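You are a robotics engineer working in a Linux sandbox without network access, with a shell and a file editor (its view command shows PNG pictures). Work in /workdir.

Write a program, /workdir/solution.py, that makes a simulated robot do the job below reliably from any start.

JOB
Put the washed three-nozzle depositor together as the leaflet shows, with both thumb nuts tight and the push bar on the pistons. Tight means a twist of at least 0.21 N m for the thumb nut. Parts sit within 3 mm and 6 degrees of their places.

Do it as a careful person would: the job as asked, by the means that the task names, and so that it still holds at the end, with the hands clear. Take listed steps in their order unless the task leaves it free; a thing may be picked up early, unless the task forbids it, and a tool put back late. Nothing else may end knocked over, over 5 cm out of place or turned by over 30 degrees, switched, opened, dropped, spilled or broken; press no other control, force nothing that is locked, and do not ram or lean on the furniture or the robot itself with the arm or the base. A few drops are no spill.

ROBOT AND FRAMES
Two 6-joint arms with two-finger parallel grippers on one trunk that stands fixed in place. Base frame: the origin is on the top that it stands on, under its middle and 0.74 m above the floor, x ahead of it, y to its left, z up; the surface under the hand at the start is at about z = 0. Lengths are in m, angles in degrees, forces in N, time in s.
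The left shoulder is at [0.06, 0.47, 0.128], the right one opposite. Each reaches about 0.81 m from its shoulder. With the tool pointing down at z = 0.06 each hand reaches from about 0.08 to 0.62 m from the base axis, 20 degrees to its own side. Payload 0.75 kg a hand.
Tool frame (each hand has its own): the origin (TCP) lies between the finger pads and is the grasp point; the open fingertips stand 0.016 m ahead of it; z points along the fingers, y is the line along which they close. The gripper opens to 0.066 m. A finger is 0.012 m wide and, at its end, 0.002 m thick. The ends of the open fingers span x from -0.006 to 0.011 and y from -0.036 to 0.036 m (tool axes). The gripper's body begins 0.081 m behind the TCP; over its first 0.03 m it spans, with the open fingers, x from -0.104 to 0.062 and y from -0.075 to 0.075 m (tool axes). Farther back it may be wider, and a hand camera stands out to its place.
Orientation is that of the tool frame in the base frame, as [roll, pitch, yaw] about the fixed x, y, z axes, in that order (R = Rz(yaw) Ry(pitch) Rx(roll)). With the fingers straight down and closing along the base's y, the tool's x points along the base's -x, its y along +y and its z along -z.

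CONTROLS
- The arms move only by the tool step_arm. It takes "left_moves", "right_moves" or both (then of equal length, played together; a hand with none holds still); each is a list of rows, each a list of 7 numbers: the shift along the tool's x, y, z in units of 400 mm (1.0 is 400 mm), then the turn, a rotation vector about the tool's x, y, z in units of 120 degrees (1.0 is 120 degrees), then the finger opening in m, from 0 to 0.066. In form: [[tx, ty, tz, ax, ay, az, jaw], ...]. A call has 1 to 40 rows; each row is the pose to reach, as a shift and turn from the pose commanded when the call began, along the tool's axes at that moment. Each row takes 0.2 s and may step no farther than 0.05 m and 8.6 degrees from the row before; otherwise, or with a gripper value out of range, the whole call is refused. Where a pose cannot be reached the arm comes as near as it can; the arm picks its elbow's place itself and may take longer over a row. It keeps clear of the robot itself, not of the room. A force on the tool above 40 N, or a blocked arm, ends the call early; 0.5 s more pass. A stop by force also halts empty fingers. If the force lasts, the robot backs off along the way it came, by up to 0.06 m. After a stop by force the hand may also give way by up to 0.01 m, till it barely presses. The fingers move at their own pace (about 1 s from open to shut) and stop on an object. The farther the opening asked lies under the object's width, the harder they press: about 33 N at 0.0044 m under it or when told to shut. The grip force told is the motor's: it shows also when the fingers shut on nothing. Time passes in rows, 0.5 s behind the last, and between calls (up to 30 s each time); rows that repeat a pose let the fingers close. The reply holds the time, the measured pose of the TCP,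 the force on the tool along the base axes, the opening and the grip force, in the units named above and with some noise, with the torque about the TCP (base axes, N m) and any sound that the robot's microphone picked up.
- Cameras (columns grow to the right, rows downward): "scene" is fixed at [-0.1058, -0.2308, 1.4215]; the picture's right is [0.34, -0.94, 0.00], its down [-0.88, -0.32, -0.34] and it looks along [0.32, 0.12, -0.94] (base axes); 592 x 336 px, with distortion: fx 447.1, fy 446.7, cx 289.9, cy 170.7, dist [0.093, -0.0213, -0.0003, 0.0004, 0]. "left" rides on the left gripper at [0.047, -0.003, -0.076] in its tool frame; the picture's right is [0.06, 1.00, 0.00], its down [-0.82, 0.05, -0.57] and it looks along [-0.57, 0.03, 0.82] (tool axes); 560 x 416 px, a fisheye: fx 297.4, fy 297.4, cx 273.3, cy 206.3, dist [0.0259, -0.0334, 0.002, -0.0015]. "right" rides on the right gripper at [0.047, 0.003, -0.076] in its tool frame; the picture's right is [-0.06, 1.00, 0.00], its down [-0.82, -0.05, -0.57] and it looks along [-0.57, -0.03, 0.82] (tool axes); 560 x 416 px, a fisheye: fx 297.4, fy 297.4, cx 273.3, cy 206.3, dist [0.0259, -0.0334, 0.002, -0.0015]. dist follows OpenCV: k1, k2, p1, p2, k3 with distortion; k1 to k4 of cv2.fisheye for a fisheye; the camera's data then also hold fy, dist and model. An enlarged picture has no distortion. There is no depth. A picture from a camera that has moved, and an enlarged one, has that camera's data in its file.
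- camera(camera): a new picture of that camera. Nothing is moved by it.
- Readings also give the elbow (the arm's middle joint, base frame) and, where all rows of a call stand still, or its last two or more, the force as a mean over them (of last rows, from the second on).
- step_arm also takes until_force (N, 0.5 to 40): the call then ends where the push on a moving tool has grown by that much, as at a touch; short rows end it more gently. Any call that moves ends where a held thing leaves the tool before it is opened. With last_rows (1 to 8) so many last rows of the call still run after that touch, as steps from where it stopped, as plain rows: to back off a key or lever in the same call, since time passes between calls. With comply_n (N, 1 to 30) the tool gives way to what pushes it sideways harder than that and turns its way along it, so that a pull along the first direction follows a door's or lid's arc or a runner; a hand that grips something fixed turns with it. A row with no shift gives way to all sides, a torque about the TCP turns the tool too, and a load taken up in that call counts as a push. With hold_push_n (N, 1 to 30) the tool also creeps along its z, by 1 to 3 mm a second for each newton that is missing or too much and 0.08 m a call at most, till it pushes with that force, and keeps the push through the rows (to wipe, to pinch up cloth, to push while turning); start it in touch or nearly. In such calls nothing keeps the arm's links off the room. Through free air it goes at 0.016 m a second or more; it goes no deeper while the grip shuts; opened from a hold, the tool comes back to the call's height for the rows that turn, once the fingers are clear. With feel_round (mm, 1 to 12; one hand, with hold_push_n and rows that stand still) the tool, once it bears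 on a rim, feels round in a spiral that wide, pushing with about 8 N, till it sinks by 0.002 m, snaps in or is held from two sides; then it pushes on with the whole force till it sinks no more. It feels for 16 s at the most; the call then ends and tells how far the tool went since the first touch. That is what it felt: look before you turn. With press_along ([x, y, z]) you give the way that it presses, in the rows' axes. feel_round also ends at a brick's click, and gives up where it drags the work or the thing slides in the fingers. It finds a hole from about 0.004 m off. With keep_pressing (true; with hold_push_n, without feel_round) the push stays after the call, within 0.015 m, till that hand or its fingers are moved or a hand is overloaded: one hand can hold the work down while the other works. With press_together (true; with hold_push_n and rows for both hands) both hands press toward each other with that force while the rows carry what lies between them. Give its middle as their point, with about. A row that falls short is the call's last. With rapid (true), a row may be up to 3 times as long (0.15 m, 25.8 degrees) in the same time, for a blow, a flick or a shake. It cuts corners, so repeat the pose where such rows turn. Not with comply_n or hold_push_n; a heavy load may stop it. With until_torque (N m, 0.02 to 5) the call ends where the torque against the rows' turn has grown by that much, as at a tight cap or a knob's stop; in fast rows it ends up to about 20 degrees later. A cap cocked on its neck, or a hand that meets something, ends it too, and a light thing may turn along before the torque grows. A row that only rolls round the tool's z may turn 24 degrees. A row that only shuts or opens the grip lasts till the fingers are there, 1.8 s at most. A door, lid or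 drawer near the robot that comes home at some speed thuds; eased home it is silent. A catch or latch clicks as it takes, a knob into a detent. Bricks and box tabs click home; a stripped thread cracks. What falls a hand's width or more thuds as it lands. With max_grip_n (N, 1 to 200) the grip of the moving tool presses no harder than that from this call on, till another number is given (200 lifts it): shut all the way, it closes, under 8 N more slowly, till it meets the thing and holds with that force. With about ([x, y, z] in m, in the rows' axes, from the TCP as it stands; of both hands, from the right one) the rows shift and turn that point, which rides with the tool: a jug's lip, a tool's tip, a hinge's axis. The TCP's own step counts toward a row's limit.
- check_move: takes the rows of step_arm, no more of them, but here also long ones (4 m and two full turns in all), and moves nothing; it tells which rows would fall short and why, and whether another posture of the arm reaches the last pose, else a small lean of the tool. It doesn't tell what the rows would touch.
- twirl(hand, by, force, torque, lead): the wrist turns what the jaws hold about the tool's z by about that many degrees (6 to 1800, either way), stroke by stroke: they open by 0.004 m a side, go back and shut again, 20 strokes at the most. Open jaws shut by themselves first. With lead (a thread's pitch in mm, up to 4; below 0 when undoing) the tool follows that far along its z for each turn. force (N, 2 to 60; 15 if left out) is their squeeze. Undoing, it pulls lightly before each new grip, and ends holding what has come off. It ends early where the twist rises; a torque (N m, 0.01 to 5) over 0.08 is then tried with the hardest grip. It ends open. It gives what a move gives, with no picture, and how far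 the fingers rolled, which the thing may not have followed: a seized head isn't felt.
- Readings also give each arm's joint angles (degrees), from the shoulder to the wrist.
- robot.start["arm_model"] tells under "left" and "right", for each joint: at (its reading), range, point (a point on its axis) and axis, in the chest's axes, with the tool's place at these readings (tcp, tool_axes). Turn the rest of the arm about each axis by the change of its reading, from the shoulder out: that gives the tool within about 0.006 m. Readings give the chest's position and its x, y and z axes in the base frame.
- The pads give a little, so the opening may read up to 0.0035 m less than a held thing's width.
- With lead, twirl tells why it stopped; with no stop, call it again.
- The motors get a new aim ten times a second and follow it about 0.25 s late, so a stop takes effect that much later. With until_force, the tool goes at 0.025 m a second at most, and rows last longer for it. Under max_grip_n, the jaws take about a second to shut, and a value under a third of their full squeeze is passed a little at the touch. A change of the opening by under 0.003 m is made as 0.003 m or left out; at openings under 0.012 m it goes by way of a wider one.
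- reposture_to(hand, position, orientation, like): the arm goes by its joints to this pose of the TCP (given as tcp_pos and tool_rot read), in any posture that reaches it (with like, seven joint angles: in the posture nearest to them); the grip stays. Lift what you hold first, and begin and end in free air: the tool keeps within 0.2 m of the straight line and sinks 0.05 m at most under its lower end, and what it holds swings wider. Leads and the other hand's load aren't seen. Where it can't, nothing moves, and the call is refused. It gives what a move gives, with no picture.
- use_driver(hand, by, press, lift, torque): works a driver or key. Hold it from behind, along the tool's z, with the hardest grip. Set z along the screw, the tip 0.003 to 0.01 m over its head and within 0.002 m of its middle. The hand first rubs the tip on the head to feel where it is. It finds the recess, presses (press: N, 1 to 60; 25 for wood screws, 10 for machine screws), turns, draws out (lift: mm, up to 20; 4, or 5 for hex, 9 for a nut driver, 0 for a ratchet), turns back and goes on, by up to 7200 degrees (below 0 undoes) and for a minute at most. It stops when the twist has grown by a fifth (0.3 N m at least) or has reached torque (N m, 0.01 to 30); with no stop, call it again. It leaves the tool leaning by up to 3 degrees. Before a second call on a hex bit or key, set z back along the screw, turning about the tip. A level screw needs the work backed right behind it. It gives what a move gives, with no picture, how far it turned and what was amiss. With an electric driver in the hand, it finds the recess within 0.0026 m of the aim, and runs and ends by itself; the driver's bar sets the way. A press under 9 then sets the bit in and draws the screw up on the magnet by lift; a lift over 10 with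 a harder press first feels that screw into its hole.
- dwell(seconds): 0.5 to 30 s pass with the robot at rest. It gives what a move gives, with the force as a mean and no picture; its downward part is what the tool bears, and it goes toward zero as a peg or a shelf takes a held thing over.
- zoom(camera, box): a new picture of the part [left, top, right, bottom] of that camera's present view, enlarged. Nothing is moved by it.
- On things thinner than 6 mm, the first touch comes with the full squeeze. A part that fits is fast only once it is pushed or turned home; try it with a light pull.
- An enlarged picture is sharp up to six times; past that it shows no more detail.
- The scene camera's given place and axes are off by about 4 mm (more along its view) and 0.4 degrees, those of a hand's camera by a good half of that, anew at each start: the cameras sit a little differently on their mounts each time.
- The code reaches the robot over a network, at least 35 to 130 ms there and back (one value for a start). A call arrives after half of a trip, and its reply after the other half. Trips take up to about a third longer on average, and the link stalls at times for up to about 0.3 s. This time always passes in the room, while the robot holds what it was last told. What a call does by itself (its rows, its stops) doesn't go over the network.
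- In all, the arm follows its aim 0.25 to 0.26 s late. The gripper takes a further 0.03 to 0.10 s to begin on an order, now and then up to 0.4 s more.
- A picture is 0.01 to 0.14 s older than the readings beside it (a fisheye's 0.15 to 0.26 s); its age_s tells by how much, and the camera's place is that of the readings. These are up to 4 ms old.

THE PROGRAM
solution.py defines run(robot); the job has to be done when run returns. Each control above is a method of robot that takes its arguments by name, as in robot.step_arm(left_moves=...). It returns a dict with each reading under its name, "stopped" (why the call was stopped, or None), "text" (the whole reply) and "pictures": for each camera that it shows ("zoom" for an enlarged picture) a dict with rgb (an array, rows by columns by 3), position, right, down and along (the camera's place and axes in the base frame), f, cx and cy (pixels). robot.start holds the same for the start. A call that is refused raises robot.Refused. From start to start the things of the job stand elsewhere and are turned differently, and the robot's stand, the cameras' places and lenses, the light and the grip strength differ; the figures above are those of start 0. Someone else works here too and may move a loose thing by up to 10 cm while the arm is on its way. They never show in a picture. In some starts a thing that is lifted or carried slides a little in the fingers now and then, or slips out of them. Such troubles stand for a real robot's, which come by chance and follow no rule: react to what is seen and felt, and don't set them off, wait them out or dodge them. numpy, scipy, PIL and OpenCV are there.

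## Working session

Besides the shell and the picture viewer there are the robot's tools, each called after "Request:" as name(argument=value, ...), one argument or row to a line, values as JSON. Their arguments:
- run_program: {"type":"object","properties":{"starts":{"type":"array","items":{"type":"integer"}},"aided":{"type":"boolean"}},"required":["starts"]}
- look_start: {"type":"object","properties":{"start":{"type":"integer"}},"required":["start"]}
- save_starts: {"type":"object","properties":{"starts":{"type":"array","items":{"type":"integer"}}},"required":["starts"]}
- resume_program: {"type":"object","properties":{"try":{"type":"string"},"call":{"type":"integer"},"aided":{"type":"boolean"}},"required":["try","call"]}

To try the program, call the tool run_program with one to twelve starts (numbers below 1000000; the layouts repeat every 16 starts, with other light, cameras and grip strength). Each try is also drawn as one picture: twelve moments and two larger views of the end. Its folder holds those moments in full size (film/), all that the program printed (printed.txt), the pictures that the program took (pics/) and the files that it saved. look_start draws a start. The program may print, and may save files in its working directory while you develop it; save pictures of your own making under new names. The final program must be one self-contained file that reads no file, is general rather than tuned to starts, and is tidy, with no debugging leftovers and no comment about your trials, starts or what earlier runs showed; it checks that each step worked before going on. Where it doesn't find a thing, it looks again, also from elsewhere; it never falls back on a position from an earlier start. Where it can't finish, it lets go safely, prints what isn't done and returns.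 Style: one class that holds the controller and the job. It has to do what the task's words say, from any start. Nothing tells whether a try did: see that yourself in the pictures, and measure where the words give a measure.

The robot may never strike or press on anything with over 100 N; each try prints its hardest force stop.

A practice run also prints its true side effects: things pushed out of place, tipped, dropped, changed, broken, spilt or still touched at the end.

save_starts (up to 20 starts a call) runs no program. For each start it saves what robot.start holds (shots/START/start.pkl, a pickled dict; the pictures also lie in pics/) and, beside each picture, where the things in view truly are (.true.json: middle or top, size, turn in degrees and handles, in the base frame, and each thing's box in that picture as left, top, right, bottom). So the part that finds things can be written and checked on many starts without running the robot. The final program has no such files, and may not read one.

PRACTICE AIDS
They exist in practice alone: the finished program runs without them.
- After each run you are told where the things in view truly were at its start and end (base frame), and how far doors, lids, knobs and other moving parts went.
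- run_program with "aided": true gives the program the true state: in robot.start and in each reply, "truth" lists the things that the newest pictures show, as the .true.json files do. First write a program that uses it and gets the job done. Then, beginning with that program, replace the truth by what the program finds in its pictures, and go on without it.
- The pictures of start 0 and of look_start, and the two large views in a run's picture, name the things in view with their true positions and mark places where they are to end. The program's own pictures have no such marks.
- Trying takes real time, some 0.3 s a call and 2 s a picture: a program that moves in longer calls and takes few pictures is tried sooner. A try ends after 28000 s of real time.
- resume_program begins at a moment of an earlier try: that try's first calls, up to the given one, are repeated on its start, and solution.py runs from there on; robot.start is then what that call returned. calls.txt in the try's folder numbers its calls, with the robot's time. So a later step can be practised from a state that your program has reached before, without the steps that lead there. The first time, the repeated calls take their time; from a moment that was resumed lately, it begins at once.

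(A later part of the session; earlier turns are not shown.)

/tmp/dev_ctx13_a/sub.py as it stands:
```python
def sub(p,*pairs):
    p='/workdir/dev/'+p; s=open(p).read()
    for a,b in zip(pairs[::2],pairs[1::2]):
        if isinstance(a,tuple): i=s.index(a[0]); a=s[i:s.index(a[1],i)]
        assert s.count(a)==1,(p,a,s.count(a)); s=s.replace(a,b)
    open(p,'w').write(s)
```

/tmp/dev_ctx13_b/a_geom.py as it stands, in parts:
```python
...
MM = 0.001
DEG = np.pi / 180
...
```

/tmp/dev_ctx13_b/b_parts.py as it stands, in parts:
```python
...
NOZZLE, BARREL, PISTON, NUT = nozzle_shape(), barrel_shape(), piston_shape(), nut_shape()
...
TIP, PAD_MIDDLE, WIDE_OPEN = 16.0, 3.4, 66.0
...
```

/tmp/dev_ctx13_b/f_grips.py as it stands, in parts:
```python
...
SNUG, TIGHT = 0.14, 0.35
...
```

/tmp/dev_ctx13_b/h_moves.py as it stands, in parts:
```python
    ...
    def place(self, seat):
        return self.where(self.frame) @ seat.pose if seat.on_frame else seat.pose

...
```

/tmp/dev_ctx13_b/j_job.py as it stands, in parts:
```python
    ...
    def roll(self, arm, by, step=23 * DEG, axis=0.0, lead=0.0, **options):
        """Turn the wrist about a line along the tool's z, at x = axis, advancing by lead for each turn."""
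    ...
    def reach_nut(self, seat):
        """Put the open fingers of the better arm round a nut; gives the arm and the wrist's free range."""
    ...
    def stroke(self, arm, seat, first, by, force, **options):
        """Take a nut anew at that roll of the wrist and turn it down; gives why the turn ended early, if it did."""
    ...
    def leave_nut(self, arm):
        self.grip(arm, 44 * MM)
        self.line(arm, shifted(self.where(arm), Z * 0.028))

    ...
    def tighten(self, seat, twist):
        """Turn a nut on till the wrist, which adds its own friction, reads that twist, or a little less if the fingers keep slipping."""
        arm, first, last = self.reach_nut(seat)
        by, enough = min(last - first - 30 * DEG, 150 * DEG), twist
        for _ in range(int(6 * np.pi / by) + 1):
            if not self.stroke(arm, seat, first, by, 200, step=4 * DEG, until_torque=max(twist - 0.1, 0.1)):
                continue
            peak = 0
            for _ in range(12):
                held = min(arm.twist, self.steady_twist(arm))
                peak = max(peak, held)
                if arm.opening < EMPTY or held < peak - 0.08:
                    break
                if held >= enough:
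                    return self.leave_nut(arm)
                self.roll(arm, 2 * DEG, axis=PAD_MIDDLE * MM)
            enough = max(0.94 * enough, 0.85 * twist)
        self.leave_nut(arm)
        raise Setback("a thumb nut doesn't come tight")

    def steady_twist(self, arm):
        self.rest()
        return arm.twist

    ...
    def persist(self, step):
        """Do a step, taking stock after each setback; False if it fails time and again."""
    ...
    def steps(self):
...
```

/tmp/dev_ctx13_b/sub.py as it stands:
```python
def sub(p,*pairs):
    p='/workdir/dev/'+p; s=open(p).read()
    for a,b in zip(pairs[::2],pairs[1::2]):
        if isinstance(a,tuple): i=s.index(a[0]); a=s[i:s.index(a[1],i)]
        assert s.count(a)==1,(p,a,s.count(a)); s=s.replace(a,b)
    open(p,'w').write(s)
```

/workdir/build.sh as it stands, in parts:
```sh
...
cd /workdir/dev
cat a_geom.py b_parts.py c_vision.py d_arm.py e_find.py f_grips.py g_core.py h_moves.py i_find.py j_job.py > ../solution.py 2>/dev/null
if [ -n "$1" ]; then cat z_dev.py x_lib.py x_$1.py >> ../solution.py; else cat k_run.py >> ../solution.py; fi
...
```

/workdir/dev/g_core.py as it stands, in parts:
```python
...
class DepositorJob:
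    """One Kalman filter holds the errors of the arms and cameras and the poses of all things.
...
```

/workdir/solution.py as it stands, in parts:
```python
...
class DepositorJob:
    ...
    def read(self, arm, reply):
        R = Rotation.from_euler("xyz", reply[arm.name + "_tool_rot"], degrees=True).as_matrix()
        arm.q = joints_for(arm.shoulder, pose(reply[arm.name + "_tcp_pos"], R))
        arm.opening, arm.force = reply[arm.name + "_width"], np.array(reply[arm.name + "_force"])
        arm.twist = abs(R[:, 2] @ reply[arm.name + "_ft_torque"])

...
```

Request:
run_program(
  starts=[78,79,80,81,82,83,84,85],
)

```text
start 78: the program ran to its end; ended at 1132 s after 872 calls; force stops 0; side effects: none; picture: runs/054_start78/film.png
truly, at the start (base frame, m): depositor frame middle [0.287, 0.035, 0.086], turned -169.0 degrees; depositor nozzle middle [0.32, 0.367, 0.04], turned -88.0 degrees; depositor barrel middle [0.226, 0.456, 0.019], turned -171.0 degrees; depositor piston middle [0.447, -0.127, 0.074], turned -133.0 degrees; depositor nozzle middle [0.322, 0.306, 0.04], turned -88.0 degrees; depositor barrel middle [0.494, 0.31, 0.02], turned 87.0 degrees; depositor piston middle [0.447, -0.206, 0.074], turned -33.0 degrees; depositor nozzle middle [0.324, 0.244, 0.04], turned -88.0 degrees; depositor barrel middle [0.458, 0.145, 0.02], turned -173.0 degrees; depositor piston middle [0.34, -0.129, 0.074], turned -74.0 degrees; clamp plate middle [0.268, -0.25, 0.024], turned -90.0 degrees; push bar middle [0.344, -0.25, 0.027], turned -90.0 degrees; thumb nut middle [0.226, 0.314, 0.017], turned 160.0 degrees; thumb nut middle [0.257, 0.229, 0.017], turned -114.0 degrees; piston drainer middle [0.34, -0.25, 0.01], turned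 -90.0 degrees; barrel drainer middle [0.334, 0.306, 0.024], turned -88.0 degrees
truly, at the end (base frame, m): depositor frame middle [0.273, 0.046, 0.086], turned -145.0 degrees; depositor nozzle middle [0.319, 0.078, 0.054], turned 171.0 degrees; depositor barrel middle [0.273, 0.045, 0.102], turned -159.0 degrees; depositor piston middle [0.228, 0.013, 0.142], turned -113.0 degrees; depositor nozzle middle [0.273, 0.045, 0.054], turned -158.0 degrees; depositor barrel middle [0.319, 0.077, 0.102], turned -122.0 degrees; depositor piston middle [0.273, 0.045, 0.142], turned 5.0 degrees; depositor nozzle middle [0.228, 0.013, 0.054], turned -52.0 degrees; depositor barrel middle [0.228, 0.013, 0.102], turned 63.0 degrees; depositor piston middle [0.319, 0.078, 0.142], turned -63.0 degrees; clamp plate middle [0.273, 0.046, 0.146], turned 35.0 degrees; push bar middle [0.272, 0.046, 0.197], turned 35.0 degrees; thumb nut middle [0.356, 0.105, 0.158], turned 106.0 degrees; thumb nut middle [0.19, -0.013, 0.158], turned -153.0 degrees; barrel drainer middle [0.333, 0.307, 0.024], turned -88.0 degrees; piston drainer middle [0.34, -0.25, 0.01], turned -90.0 degrees
Setback: the barrel slipped in the hand.
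Setback: the barrel slipped in the hand.
Setback: the barrel slipped in the hand.
The depositor is put together.

start 79: the program ran to its end; ended at 1253 s after 892 calls; force stops 0; side effects: none; picture: runs/054_start79/film.png
truly, at the start (base frame, m): depositor frame middle [0.325, 0.023, 0.086], turned -18.0 degrees; depositor nozzle middle [0.328, 0.362, 0.04], turned -90.0 degrees; depositor barrel middle [0.502, 0.369, 0.019], turned 88.0 degrees; depositor piston middle [0.421, -0.463, 0.011], turned -2.0 degrees; depositor nozzle middle [0.328, 0.3, 0.04], turned -90.0 degrees; depositor barrel middle [0.504, 0.295, 0.019], turned -88.0 degrees; depositor piston middle [0.445, -0.23, 0.074], turned -55.0 degrees; depositor nozzle middle [0.328, 0.239, 0.04], turned -90.0 degrees; depositor barrel middle [0.437, 0.139, 0.019], turned 11.0 degrees; depositor piston middle [0.364, -0.459, 0.011], turned 23.0 degrees; clamp plate middle [0.268, -0.25, 0.024], turned -90.0 degrees; push bar middle [0.344, -0.25, 0.027], turned -90.0 degrees; thumb nut middle [0.246, 0.41, 0.01], turned 80.0 degrees; thumb nut middle [0.253, 0.216, 0.017], turned -37.0 degrees; piston drainer middle [0.34, -0.25, 0.01], turned -90.0 degrees; depositor leaflet middle [0.605, 0.049, 0.133], turned -91.0 degrees
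truly, at the end (base frame, m): depositor frame middle [0.213, 0.013, 0.086], turned -58.0 degrees; depositor nozzle middle [0.242, -0.035, 0.054], turned 108.0 degrees; depositor barrel middle [0.183, 0.059, 0.102], turned -118.0 degrees; depositor piston middle [0.212, 0.013, 0.142], turned 139.0 degrees; depositor nozzle middle [0.212, 0.013, 0.054], turned -149.0 degrees; depositor barrel middle [0.211, 0.013, 0.102], turned -12.0 degrees; depositor piston middle [0.183, 0.059, 0.142], turned -4.0 degrees; depositor nozzle middle [0.183, 0.06, 0.054], turned -144.0 degrees; depositor barrel middle [0.243, -0.036, 0.102], turned 2.0 degrees; depositor piston middle [0.243, -0.036, 0.142], turned 148.0 degrees; clamp plate middle [0.213, 0.013, 0.146], turned 122.0 degrees; push bar middle [0.213, 0.013, 0.197], turned 122.0 degrees; thumb nut middle [0.158, 0.099, 0.158], turned -134.0 degrees; thumb nut middle [0.267, -0.074, 0.158], turned -123.0 degrees; barrel drainer middle [0.339, 0.3, 0.024], turned -90.0 degrees; piston drainer middle [0.34, -0.25, 0.01], turned -90.0 degrees
The depositor is put together.

start 80: the program ran to its end; ended at 1224 s after 926 calls; force stops 0; side effects: none; picture: runs/054_start80/film.png
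truly, at the start (base frame, m): depositor frame middle [0.243, 0.035, 0.086], turned 156.0 degrees; depositor nozzle middle [0.334, 0.368, 0.04], turned -86.0 degrees; depositor barrel middle [0.285, 0.257, 0.048], turned 100.0 degrees; depositor piston middle [0.382, -0.46, 0.011], turned 5.0 degrees; depositor nozzle middle [0.338, 0.306, 0.04], turned -86.0 degrees; depositor barrel middle [0.418, 0.311, 0.048], turned -87.0 degrees; depositor piston middle [0.441, -0.294, 0.074], turned 95.0 degrees; depositor nozzle middle [0.342, 0.245, 0.04], turned -86.0 degrees; depositor barrel middle [0.422, 0.244, 0.048], turned -87.0 degrees; depositor piston middle [0.525, -0.153, 0.011], turned 86.0 degrees; clamp plate middle [0.267, -0.25, 0.024], turned -88.0 degrees; push bar middle [0.343, -0.248, 0.027], turned -88.0 degrees; thumb nut middle [0.21, 0.362, 0.009], turned -14.0 degrees; thumb nut middle [0.247, 0.193, 0.012], turned -28.0 degrees; piston drainer middle [0.339, -0.248, 0.01], turned -88.0 degrees; depositor leaflet middle [0.597, 0.069, 0.133], turned -89.0 degrees
truly, at the end (base frame, m): depositor frame middle [0.276, 0.036, 0.086], turned -149.0 degrees; depositor nozzle middle [0.324, 0.066, 0.054], turned -177.0 degrees; depositor barrel middle [0.229, 0.007, 0.102], turned 26.0 degrees; depositor piston middle [0.277, 0.037, 0.142], turned 177.0 degrees; depositor nozzle middle [0.277, 0.037, 0.054], turned -145.0 degrees; depositor barrel middle [0.277, 0.037, 0.102], turned -178.0 degrees; depositor piston middle [0.323, 0.066, 0.142], turned -98.0 degrees; depositor nozzle middle [0.228, 0.007, 0.054], turned -144.0 degrees; depositor barrel middle [0.323, 0.065, 0.102], turned -45.0 degrees; depositor piston middle [0.229, 0.007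, 0.142], turned 109.0 degrees; clamp plate middle [0.277, 0.037, 0.146], turned 31.0 degrees; push bar middle [0.277, 0.037, 0.197], turned 32.0 degrees; thumb nut middle [0.189, -0.017, 0.158], turned 70.0 degrees; thumb nut middle [0.363, 0.089, 0.158], turned 91.0 degrees; barrel drainer middle [0.347, 0.308, 0.024], turned -86.0 degrees; piston drainer middle [0.339, -0.248, 0.01], turned -88.0 degrees
Setback: the frame isn't where it was put.
The depositor is put together.

start 81: the program ran to its end; ended at 1163 s after 838 calls; force stops 0; side effects: none; picture: runs/054_start81/film.png
truly, at the start (base frame, m): depositor frame middle [0.242, 0.025, 0.086], turned -92.0 degrees; depositor nozzle middle [0.322, 0.354, 0.04], turned -87.0 degrees; depositor barrel middle [0.409, 0.463, 0.019], turned 1.0 degrees; depositor piston middle [0.375, -0.05, 0.011], turned 179.0 degrees; depositor nozzle middle [0.325, 0.292, 0.04], turned -87.0 degrees; depositor barrel middle [0.502, 0.258, 0.019], turned -89.0 degrees; depositor piston middle [0.423, -0.216, 0.074], turned 93.0 degrees; depositor nozzle middle [0.329, 0.231, 0.04], turned -87.0 degrees; depositor barrel middle [0.245, 0.212, 0.048], turned 126.0 degrees; depositor piston middle [0.451, -0.375, 0.074], turned 35.0 degrees; clamp plate middle [0.264, -0.276, 0.024], turned -84.0 degrees; push bar middle [0.34, -0.268, 0.027], turned -84.0 degrees; thumb nut middle [0.302, 0.413, 0.009], turned -69.0 degrees; thumb nut middle [0.385, 0.34, 0.017], turned 89.0 degrees; piston drainer middle [0.336, -0.268, 0.01], turned -84.0 degrees; barrel drainer middle [0.337, 0.293, 0.024], turned -87.0 degrees
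truly, at the end (base frame, m): depositor frame middle [0.241, 0.029, 0.086], turned -90.0 degrees; depositor nozzle middle [0.242, -0.027, 0.054], turned -73.0 degrees; depositor barrel middle [0.242, 0.03, 0.102], turned -16.0 degrees; depositor piston middle [0.242, -0.027, 0.142], turned 42.0 degrees; depositor nozzle middle [0.242, 0.03, 0.054], turned -115.0 degrees; depositor barrel middle [0.243, 0.084, 0.102], turned 60.0 degrees; depositor piston middle [0.242, 0.029, 0.142], turned 127.0 degrees; depositor nozzle middle [0.242, 0.085, 0.054], turned -101.0 degrees; depositor barrel middle [0.242, -0.028, 0.102], turned 76.0 degrees; depositor piston middle [0.242, 0.084, 0.142], turned -43.0 degrees; clamp plate middle [0.241, 0.03, 0.146], turned 90.0 degrees; push bar middle [0.243, 0.028, 0.197], turned -90.0 degrees; thumb nut middle [0.241, 0.131, 0.158], turned -104.0 degrees; thumb nut middle [0.242, -0.073, 0.159], turned -71.0 degrees; barrel drainer middle [0.334, 0.294, 0.024], turned -87.0 degrees; piston drainer middle [0.336, -0.268, 0.01], turned -84.0 degrees
The depositor is put together.

start 82: the program ran to its end; ended at 1198 s after 886 calls; force stops 0; side effects: none; picture: runs/054_start82/film.png
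truly, at the start (base frame, m): depositor frame middle [0.253, 0.025, 0.086], turned -76.0 degrees; depositor nozzle middle [0.328, 0.362, 0.04], turned -90.0 degrees; depositor barrel middle [0.502, 0.367, 0.019], turned -91.0 degrees; depositor piston middle [0.439, -0.135, 0.074], turned -77.0 degrees; depositor nozzle middle [0.328, 0.3, 0.04], turned -90.0 degrees; depositor barrel middle [0.442, 0.292, 0.048], turned 24.0 degrees; depositor piston middle [0.383, -0.466, 0.011], turned -8.0 degrees; depositor nozzle middle [0.328, 0.238, 0.04], turned -90.0 degrees; depositor barrel middle [0.268, 0.202, 0.048], turned 59.0 degrees; depositor piston middle [0.439, -0.363, 0.074], turned -164.0 degrees; clamp plate middle [0.268, -0.25, 0.024], turned -90.0 degrees; push bar middle [0.344, -0.25, 0.027], turned -90.0 degrees; thumb nut middle [0.219, 0.334, 0.01], turned 109.0 degrees; thumb nut middle [0.449, 0.217, 0.017], turned -92.0 degrees; piston drainer middle [0.34, -0.25, 0.01], turned -90.0 degrees; depositor leaflet middle [0.611, 0.051, 0.133], turned -89.0 degrees
truly, at the end (base frame, m): depositor frame middle [0.251, 0.023, 0.086], turned -78.0 degrees; depositor nozzle middle [0.264, -0.032, 0.054], turned -35.0 degrees; depositor barrel middle [0.239, 0.076, 0.102], turned 88.0 degrees; depositor piston middle [0.239, 0.078, 0.142], turned -51.0 degrees; depositor nozzle middle [0.251, 0.022, 0.054], turned -92.0 degrees; depositor barrel middle [0.264, -0.033, 0.102], turned -34.0 degrees; depositor piston middle [0.264, -0.032, 0.142], turned -112.0 degrees; depositor nozzle middle [0.239, 0.077, 0.054], turned 152.0 degrees; depositor barrel middle [0.252, 0.022, 0.102], turned 57.0 degrees; depositor piston middle [0.251, 0.023, 0.142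], turned -106.0 degrees; clamp plate middle [0.251, 0.023, 0.146], turned 102.0 degrees; push bar middle [0.252, 0.024, 0.197], turned 102.0 degrees; thumb nut middle [0.229, 0.122, 0.158], turned -125.0 degrees; thumb nut middle [0.273, -0.077, 0.158], turned 151.0 degrees; barrel drainer middle [0.338, 0.299, 0.024], turned -89.0 degrees; piston drainer middle [0.34, -0.25, 0.01], turned -90.0 degrees
The depositor is put together.

start 83: the program ran to its end; ended at 1037 s after 807 calls; force stops 0; side effects: none; picture: runs/054_start83/film.png
truly, at the start (base frame, m): depositor frame middle [0.319, 0.038, 0.086], turned -64.0 degrees; depositor nozzle middle [0.328, 0.362, 0.04], turned -90.0 degrees; depositor barrel middle [0.408, 0.367, 0.048], turned -90.0 degrees; depositor piston middle [0.351, -0.455, 0.011], turned 179.0 degrees; depositor nozzle middle [0.328, 0.3, 0.04], turned -90.0 degrees; depositor barrel middle [0.439, 0.274, 0.048], turned -61.0 degrees; depositor piston middle [0.443, -0.236, 0.074], turned 156.0 degrees; depositor nozzle middle [0.328, 0.238, 0.04], turned -90.0 degrees; depositor barrel middle [0.236, 0.279, 0.048], turned 15.0 degrees; depositor piston middle [0.421, -0.36, 0.074], turned 165.0 degrees; clamp plate middle [0.268, -0.25, 0.024], turned -89.0 degrees; push bar middle [0.344, -0.249, 0.027], turned -89.0 degrees; thumb nut middle [0.262, 0.34, 0.017], turned -90.0 degrees; thumb nut middle [0.246, 0.41, 0.01], turned -30.0 degrees; piston drainer middle [0.34, -0.249, 0.01], turned -89.0 degrees; depositor leaflet middle [0.602, 0.032, 0.133], turned -97.0 degrees
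truly, at the end (base frame, m): depositor frame middle [0.197, 0.035, 0.086], turned -65.0 degrees; depositor nozzle middle [0.222, -0.015, 0.054], turned 101.0 degrees; depositor barrel middle [0.197, 0.034, 0.102], turned -151.0 degrees; depositor piston middle [0.222, -0.017, 0.142], turned 66.0 degrees; depositor nozzle middle [0.197, 0.034, 0.054], turned -167.0 degrees; depositor barrel middle [0.222, -0.015, 0.102], turned -94.0 degrees; depositor piston middle [0.174, 0.084, 0.142], turned -166.0 degrees; depositor nozzle middle [0.174, 0.085, 0.054], turned -93.0 degrees; depositor barrel middle [0.174, 0.085, 0.102], turned -6.0 degrees; depositor piston middle [0.197, 0.033, 0.142], turned -135.0 degrees; clamp plate middle [0.197, 0.036, 0.146], turned 116.0 degrees; push bar middle [0.197, 0.032, 0.197], turned 115.0 degrees; thumb nut middle [0.241, -0.057, 0.158], turned 98.0 degrees; thumb nut middle [0.153, 0.127, 0.158], turned 35.0 degrees; barrel drainer middle [0.338, 0.301, 0.024], turned -90.0 degrees; piston drainer middle [0.34, -0.249, 0.01], turned -89.0 degrees
The depositor is put together.

start 84: the program ran to its end; ended at 1115 s after 845 calls; force stops 0; side effects: none; picture: runs/054_start84/film.png
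truly, at the start (base frame, m): depositor frame middle [0.287, -0.004, 0.086], turned 174.0 degrees; depositor nozzle middle [0.328, 0.362, 0.04], turned -90.0 degrees; depositor barrel middle [0.385, 0.395, 0.048], turned -107.0 degrees; depositor piston middle [0.462, -0.131, 0.066], turned 41.0 degrees; depositor nozzle middle [0.328, 0.3, 0.04], turned -90.0 degrees; depositor barrel middle [0.508, 0.304, 0.019], turned -93.0 degrees; depositor piston middle [0.462, -0.213, 0.066], turned 44.0 degrees; depositor nozzle middle [0.328, 0.239, 0.04], turned -90.0 degrees; depositor barrel middle [0.441, 0.227, 0.048], turned -62.0 degrees; depositor piston middle [0.373, -0.369, 0.074], turned -64.0 degrees; clamp plate middle [0.26, -0.243, 0.024], turned -92.0 degrees; push bar middle [0.336, -0.245, 0.027], turned -92.0 degrees; thumb nut middle [0.232, 0.348, 0.017], turned -33.0 degrees; thumb nut middle [0.248, 0.408, 0.012], turned 165.0 degrees; piston drainer middle [0.332, -0.245, 0.01], turned -92.0 degrees; depositor leaflet middle [0.624, 0.025, 0.133], turned -89.0 degrees
truly, at the end (base frame, m): depositor frame middle [0.272, 0.047, 0.086], turned -160.0 degrees; depositor nozzle middle [0.219, 0.028, 0.054], turned -130.0 degrees; depositor barrel middle [0.219, 0.028, 0.102], turned -99.0 degrees; depositor piston middle [0.273, 0.047, 0.142], turned 71.0 degrees; depositor nozzle middle [0.272, 0.047, 0.054], turned -174.0 degrees; depositor barrel middle [0.324, 0.065, 0.102], turned -99.0 degrees; depositor piston middle [0.219, 0.028, 0.142], turned 91.0 degrees; depositor nozzle middle [0.324, 0.065, 0.054], turned -26.0 degrees; depositor barrel middle [0.273, 0.047, 0.102], turned -10.0 degrees; depositor piston middle [0.324, 0.065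, 0.142], turned -100.0 degrees; clamp plate middle [0.273, 0.047, 0.146], turned 20.0 degrees; push bar middle [0.272, 0.047, 0.197], turned 20.0 degrees; thumb nut middle [0.176, 0.012, 0.158], turned -91.0 degrees; thumb nut middle [0.368, 0.082, 0.158], turned -46.0 degrees; barrel drainer middle [0.338, 0.302, 0.024], turned -90.0 degrees; piston drainer middle [0.332, -0.245, 0.01], turned -92.0 degrees
Setback: the piston slipped in the hand.
The depositor is put together.

start 85: the program ran to its end; ended at 1180 s after 881 calls; force stops 0; side effects: none; picture: runs/054_start85/film.png
truly, at the start (base frame, m): depositor frame middle [0.277, 0.025, 0.086], turned 157.0 degrees; depositor nozzle middle [0.278, 0.362, 0.04], turned -90.0 degrees; depositor barrel middle [0.448, 0.384, 0.019], turned -89.0 degrees; depositor piston middle [0.358, -0.135, 0.074], turned 170.0 degrees; depositor nozzle middle [0.278, 0.3, 0.04], turned -90.0 degrees; depositor barrel middle [0.2, 0.451, 0.02], turned 176.0 degrees; depositor piston middle [0.418, -0.346, 0.066], turned -32.0 degrees; depositor nozzle middle [0.278, 0.239, 0.04], turned -90.0 degrees; depositor barrel middle [0.395, 0.144, 0.02], turned 10.0 degrees; depositor piston middle [0.357, -0.367, 0.074], turned 156.0 degrees; clamp plate middle [0.218, -0.25, 0.024], turned -90.0 degrees; push bar middle [0.294, -0.25, 0.027], turned -90.0 degrees; thumb nut middle [0.23, 0.318, 0.017], turned 88.0 degrees; thumb nut middle [0.256, 0.19, 0.01], turned -56.0 degrees; piston drainer middle [0.29, -0.25, 0.01], turned -90.0 degrees; depositor leaflet middle [0.564, 0.053, 0.133], turned -93.0 degrees
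truly, at the end (base frame, m): depositor frame middle [0.19, 0.024, 0.086], turned 110.0 degrees; depositor nozzle middle [0.17, 0.076, 0.054], turned -99.0 degrees; depositor barrel middle [0.189, 0.024, 0.102], turned -99.0 degrees; depositor piston middle [0.17, 0.077, 0.142], turned -160.0 degrees; depositor nozzle middle [0.209, -0.029, 0.054], turned 6.0 degrees; depositor barrel middle [0.17, 0.077, 0.102], turned -135.0 degrees; depositor piston middle [0.208, -0.029, 0.142], turned 30.0 degrees; depositor nozzle middle [0.189, 0.024, 0.054], turned -81.0 degrees; depositor barrel middle [0.208, -0.03, 0.102], turned 177.0 degrees; depositor piston middle [0.189, 0.024, 0.142], turned 79.0 degrees; clamp plate middle [0.19, 0.024, 0.146], turned 110.0 degrees; push bar middle [0.19, 0.024, 0.197], turned 110.0 degrees; thumb nut middle [0.154, 0.12, 0.158], turned -37.0 degrees; thumb nut middle [0.225, -0.072, 0.158], turned 164.0 degrees; barrel drainer middle [0.288, 0.302, 0.024], turned -90.0 degrees; piston drainer middle [0.29, -0.25, 0.01], turned -90.0 degrees
Setback: the fingers missed the barrel.
The depositor is put together.
```

```bash
cd /workdir; md5sum solution.py; ls runs/054_start81 | head; cat runs/054_start81/printed.txt | cut -c1-300 | tail -5; grep -n "until_torque" runs/054_start81/calls.txt | tail -4 | cut -c1-400; sed -n '640,648p' runs/054_start81/calls.txt | cut -c1-300
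```

```text
cdcbfd9931fed0e02c7815b131457d55  solution.py
calls.txt
film
film.png
pics
printed.txt
solution.py
The depositor is put together.
640 896.2 s step_arm
641 897.0 s step_arm
642 897.9 s step_arm
643 898.7 s step_arm
644 899.6 s step_arm
645 900.6 s step_arm
646 901.7 s step_arm
647 902.7 s step_arm
648 903.6 s step_arm
```

View /workdir/runs/054_start81/film.png

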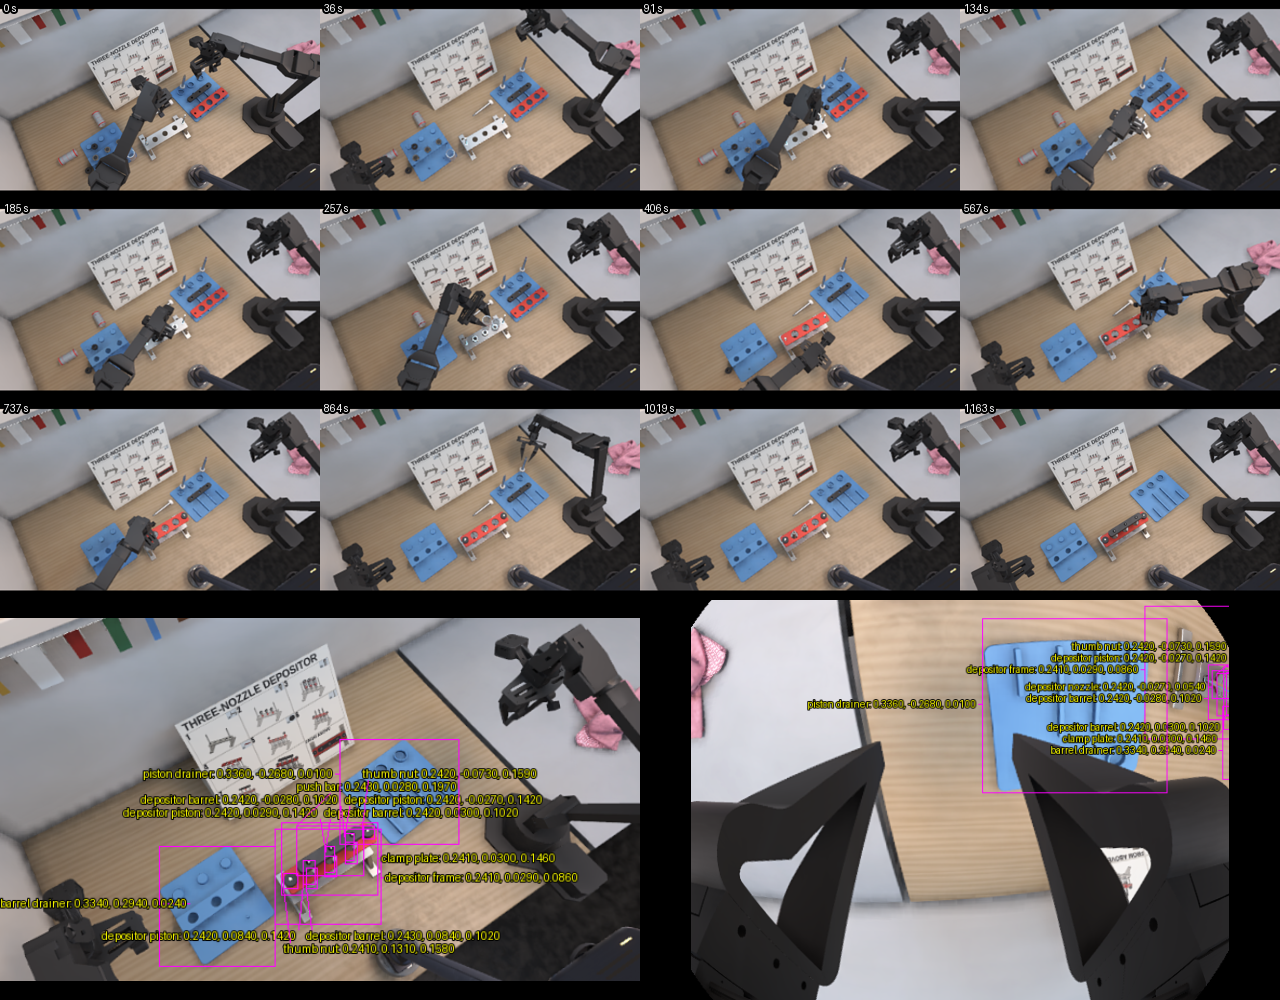

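```bash
cd /workdir; cat dev/tw.py | head -20; python3 dev/tw.py '05[01]_*' | cut -c1-260; cat dev/pz.py; for r in 78 80 84 85; do echo -n "$r: "; awk '{ if ($4=="dwell" && $2-p>=1.95) printf "%s(%.1f) ",$1,$2-p; p=$2 }' runs/054_start$r/calls.txt; echo; done; ls runs/054_start78/pics | sed -n '1,4p'
```

```text
import glob,re,sys
for d in sorted(glob.glob('/workdir/runs/'+sys.argv[1])):
    t=open(d+'/log.txt').read()
    if 'saved step9' not in t: continue
    t=t[t.index('saved step9'):]; t=t[:t.find('saved step11')]; out=[]
    for m in re.finditer(r'stroke (\w)\w+ (-?\d+) of \d+ gap \S+ twist (\S+) w (\S+)|tw \S+ (\S+) (\S+);|(saved step10)|(SETBACK)',t):
        out.append(f'[{m[1]}{m[2]} w{m[4]}]' if m[1] else str(round(100*min(float(m[5]),float(m[6])))) if m[5] else '||' if m[7] else 'SB')
    print(d[-11:].replace('_start',':'),' '.join(out))
050:65 [l129 w28.5] 21 22 31 33 31 33 31 26 24 [l2 w28.5] 31 20 [l1 w28.3] 30 19 [l2 w28.5] 30 || [r20 w26.6] 35
050:66 [r149 w26.6] [r19 w26.4] 18 23 27 31 33 34 34 38 || [l21 w26.4] 31 10 [l-0 w28.4] 36
050:74 [l131 w28.2] 15 11 17 11 16 12 6 [l15 w26.5] 26 21 31 33 || [r3 w26.5] 39
051:63 [l139 w26.4] 25 14 [l7 w26.4] 32 11 [l7 w26.4] 25 25 36 || [r7 w26.4] 41
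051:72 [r149 w26.6] [r18 w26.4] 28 19 [r2 w28.2] 27 23 21 19 18 [r18 w26.4] 29 23 34 || [l2 w28.4] 20 25 47
051:73 [l149 w26.7] [l21 w26.5] 22 22 32 32 36 || [l12 w26.5] 22 37
051:75 [l148 w28.3] [l9 w26.7] 4 36 || [r21 w26.4] 39
051:76 [l141 w26.7] 31 29 33 36 || [l16 w26.9] 35
051:77 [l60 w28.3] 20 23 26 20 18 4 [l14 w27.8] 19 24 38 || [l2 w28.1] 20 23 49
# python3 dev/pz.py RUNDIR lo hi cols size [step]: the program's own zooms between two call numbers
import sys,glob,cv2,numpy as np,re
r,lo,hi,cols,size=sys.argv[1],*map(int,sys.argv[2:6]); step=int(sys.argv[6]) if len(sys.argv)>6 else 1
T={int(l.split()[0]):l.split()[1] for l in open(f'/workdir/runs/{r}/calls.txt')}
fs=sorted((int(re.search(r'(\d+)_zoom',f)[1]),f) for f in glob.glob(f'/workdir/runs/{r}/pics/*_zoom.png')); ims=[]
for n,f in [x for x in fs if lo<=x[0]<=hi][::step]:
    im=cv2.resize(cv2.imread(f),(size,size),interpolation=cv2.INTER_AREA); cv2.putText(im,f'{n} t{T.get(n)}',(2,14),0,.5,(0,255,255),2); ims.append(im)
print(len(ims),len(fs),fs[-1][0]); ims+=[0*ims[0]]*(-len(ims)%cols)
cv2.imwrite('/workdir/pics/s.png',np.vstack([np.hstack(ims[i:i+cols]) for i in range(0,len(ims),cols)]))
78: 40(25.7) 187(2.5) 213(2.5) 227(2.3) 236(2.6) 251(2.7) 
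80: 40(26.4) 66(2.6) 
84: 40(28.2) 720(2.6) 764(4.1) 
85: 40(23.3) 80(28.8) 291(2.5) 303(2.5) 
000_left.json
000_left.png
000_right.json
000_right.png
```

```bash
cd /workdir; python3 dev/pz.py 054_start78 176 285 7 270
```

```text
18 127 928
```

View /workdir/pics/s.png

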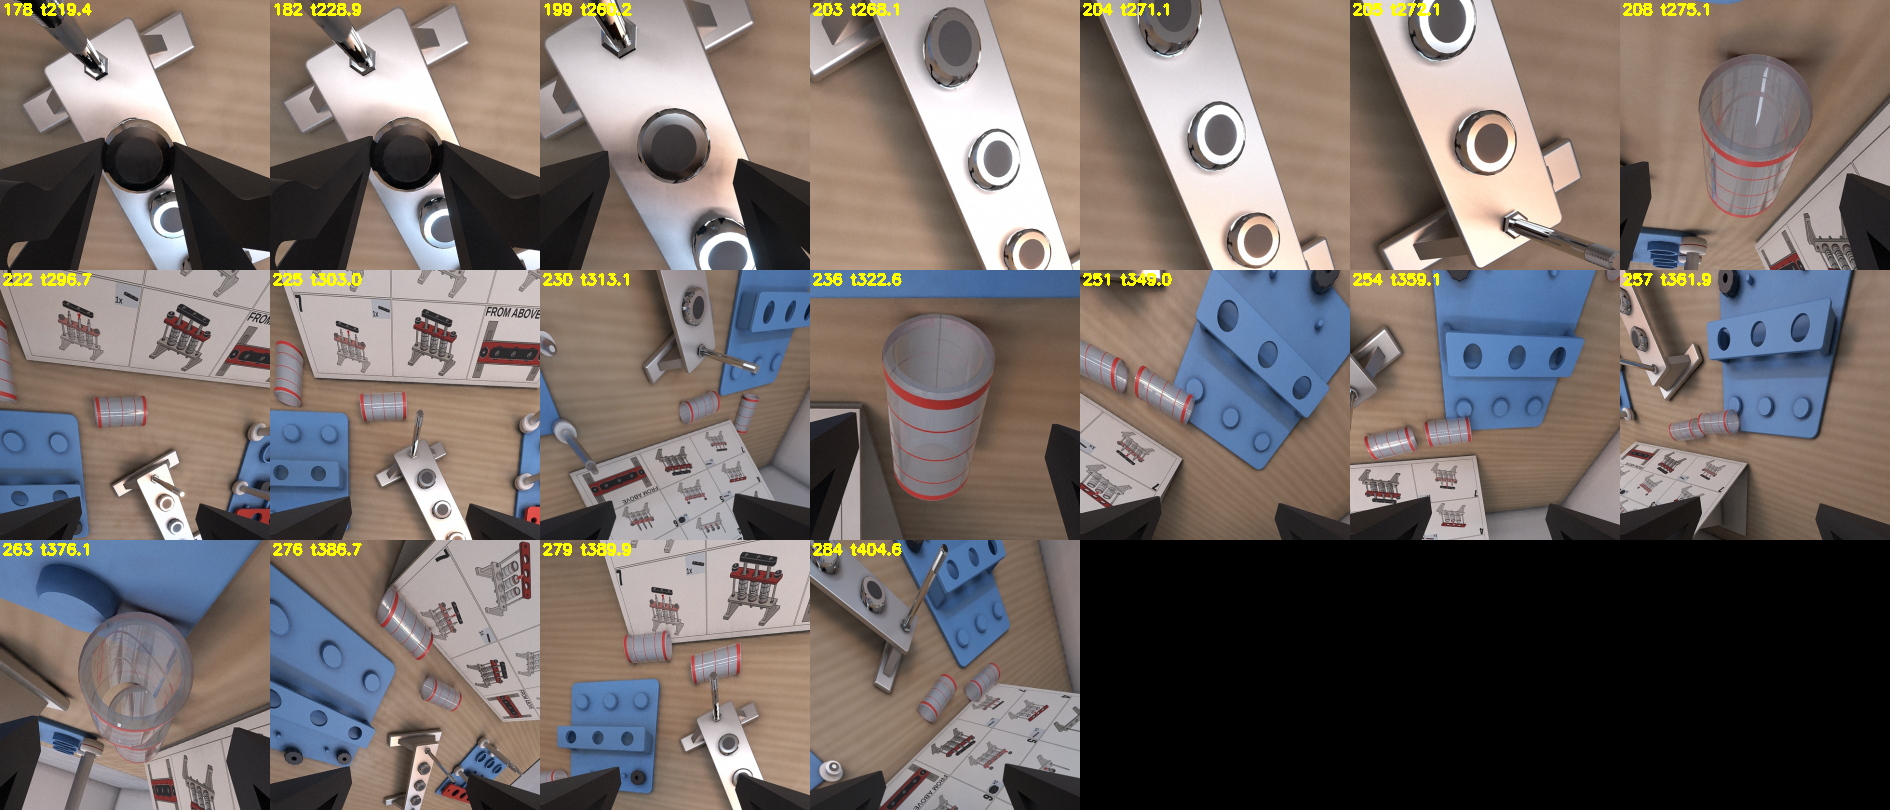

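```bash
cd /workdir; python3 - <<'EOF'
import glob,re,collections
n=collections.Counter(); sl=collections.defaultdict(list)
for r in sorted(glob.glob('/workdir/runs/0[345]*')):
    k=r.split('/')[-1]
    try: t=open(r+'/log.txt').read()
    except Exception: continue
    if int(k[:3])<31 or 'def main' not in open(r+'/solution.py').read(): continue
    if 'DROP' in t.upper(): continue
    for blk in re.split(r'(?=PICK )',t)[1:]:
        m=re.match(r'PICK (.*?) (left|right) tilt (-?\d+) z (\d+).*?\] (\d+) to',blk)
        if 'picked True' not in blk: continue
        key=(m[1],int(m[3]),int(m[4]),'lying' if int(m[5])>30 else 'up'); n[key]+=1
        if 'slipped in the hand' in blk.split('SURVEY')[0]: sl[key].append(k[:3]+':'+k[9:])
print(sum(n.values()),'picks',sum(map(len,sl.values())),'slips')
for k in sorted(n):
    if sl[k] or k[0]=='barrel' and k[3]=='lying': print(k,n[k],sl[k])
EOF
python3 dev/tw.py '04[79]_*' | cut -c1-200
```

```text
765 picks 11 slips
('barrel', -60, 48, 'lying') 1 []
('barrel', 30, 64, 'lying') 4 []
('barrel', 45, 64, 'lying') 26 ['034:37']
('barrel', 60, 48, 'lying') 1 []
('barrel', 60, 64, 'lying') 34 []
('barrel', 75, 64, 'lying') 4 []
('barrel', 75, 68, 'lying') 2 []
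('clamp plate', -10, 4, 'up') 8 ['032:39']
('clamp plate', 20, 4, 'up') 16 ['031:41']
('nozzle', 15, 38, 'up') 74 ['047:63']
('piston', -30, 104, 'up') 53 ['047:62', '051:77']
('piston', -15, 104, 'up') 37 ['032:35']
('piston', 45, 96, 'lying') 23 ['031:41', '034:34']
('piston', 60, 96, 'lying') 7 ['049:76']
('thumb nut', 0, 11, 'up') 87 ['034:37']
047:62 [r123 w26.4] 17 28 27 31 34 33 35 || [l9 w26.4] 10 35 48
047:63 [r139 w26.4] 27 23 31 35 39 || [l2 w28.3] 29 24 40
047:64 [l134 w26.4] 20 23 38 || [r2 w28.2] 11 31 38
047:65 [l119 w28.3] 19 21 31 31 33 34 33 33 32 28 28 26 [l21 w26.4] 33 10 [l22 w26.4] 34 || [r2 w28.3] 23 19 39
047:66 [l143 w28.4] 15 22 30 37 || [r14 w26.4] 20 24 53
047:67 [l129 w28.5] 15 24 30 35 36 || [r1 w28.1] 13 35 48
047:68 [l150 w26.4] [l149 w26.4] [l46 w26.4] 22 18 48 || [l1 w27.7] 9 37
047:69 [r138 w26.4] 18 20 35 || [l2 w28.5] 21 21 39
049:62 [r128 w26.4] 28 22 35 || [l1 w27.3] 7 33 50
049:64 [r133 w26.4] 18 21 32 34 34 35 || [l2 w28.2] 5 32 33 34 28 29 30 22 [l1 w27.9] 7 37
049:65 [r149 w26.6] [r21 w26.4] 23 15 [r25 w26.4] 30 21 [r2 w28.5] 28 9 [r2 w28.5] 28 21 27 24 24 16 [r1 w28.3] 28 24 27 23 23 17 [r23 w26.4] 33 || [l9 w26.4] 26 22 50
049:66 [r148 w26.4] [r19 w26.4] 22 23 31 28 31 34 40 || [l7 w26.4] 31 11 [l8 w26.4] 21 25 51
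049:71 [l149 w26.5] [l20 w26.5] 26 18 [l23 w26.5] 32 21 [l25 w26.5] 26 18 [l0 w28.4] 20 33 || [r2 w28.4] 25 27 41
049:72 [r148 w26.4] [r21 w26.4] 22 21 28 32 34 35 36 || [l1 w26.6] 7 48
049:73 [l134 w26.5] 13 24 35 || [l0 w27.5] 13 47
049:76 [l134 w26.7] 16 22 30 32 37 || [r1 w27.7] 10 29 41
```

```bash
cd /workdir; python3 - <<'EOF'
exec(open('/workdir/dev/sub.py').read())
sub('j_job.py','''                if held >= enough:
''','''                if held >= enough:
                    print(f"A thumb nut is {'tight' if twist == TIGHT else 'snug'}: the wrist reads {held:.2f} N m.")
''')
EOF
cat > dev/x_chk.py <<'EOF'
def main(s):
    for name,step in s.steps()[:11]:
        if not s.persist(step): return
    def yaw(seat):
        tr=s.robot.truth; p=s.place(seat)[:3,3]
        n=[t for t in tr if t['name']=='thumb nut' and np.linalg.norm(p-t['centre'])<.03]; f=[t for t in tr if t['name']=='clamp plate']
        return (n[0]['yaw']-f[0]['yaw'])%360 if n and f else np.nan
    for seat in [x for x in s.seats if x.form is NUT]:
        arm,first,last=s.reach_nut(seat); free=[]
        for _ in range(5): s.roll(arm,2*DEG); free.append(DepositorJob.steady_twist(s,arm))
        s.stroke(arm,seat,first+10*DEG,1*DEG,200); y0=yaw(seat); out=[]
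        for _ in range(16):
            s.roll(arm,1*DEG,axis=PAD_MIDDLE*MM); tw=np.mean([DepositorJob.steady_twist(s,arm) for _ in range(3)])
            s.robot.camera(camera=arm.name); out.append('%.2f/%.0f'%(tw,yaw(seat)-y0))
            if tw>.38: break
        print('free %.2f'%np.mean(free[1:]),'twist/turned:',' '.join(out)); s.leave_nut(arm)
    s.persist(s.stand_clear)
EOF
./build.sh chk
```

```text
(no output)
```

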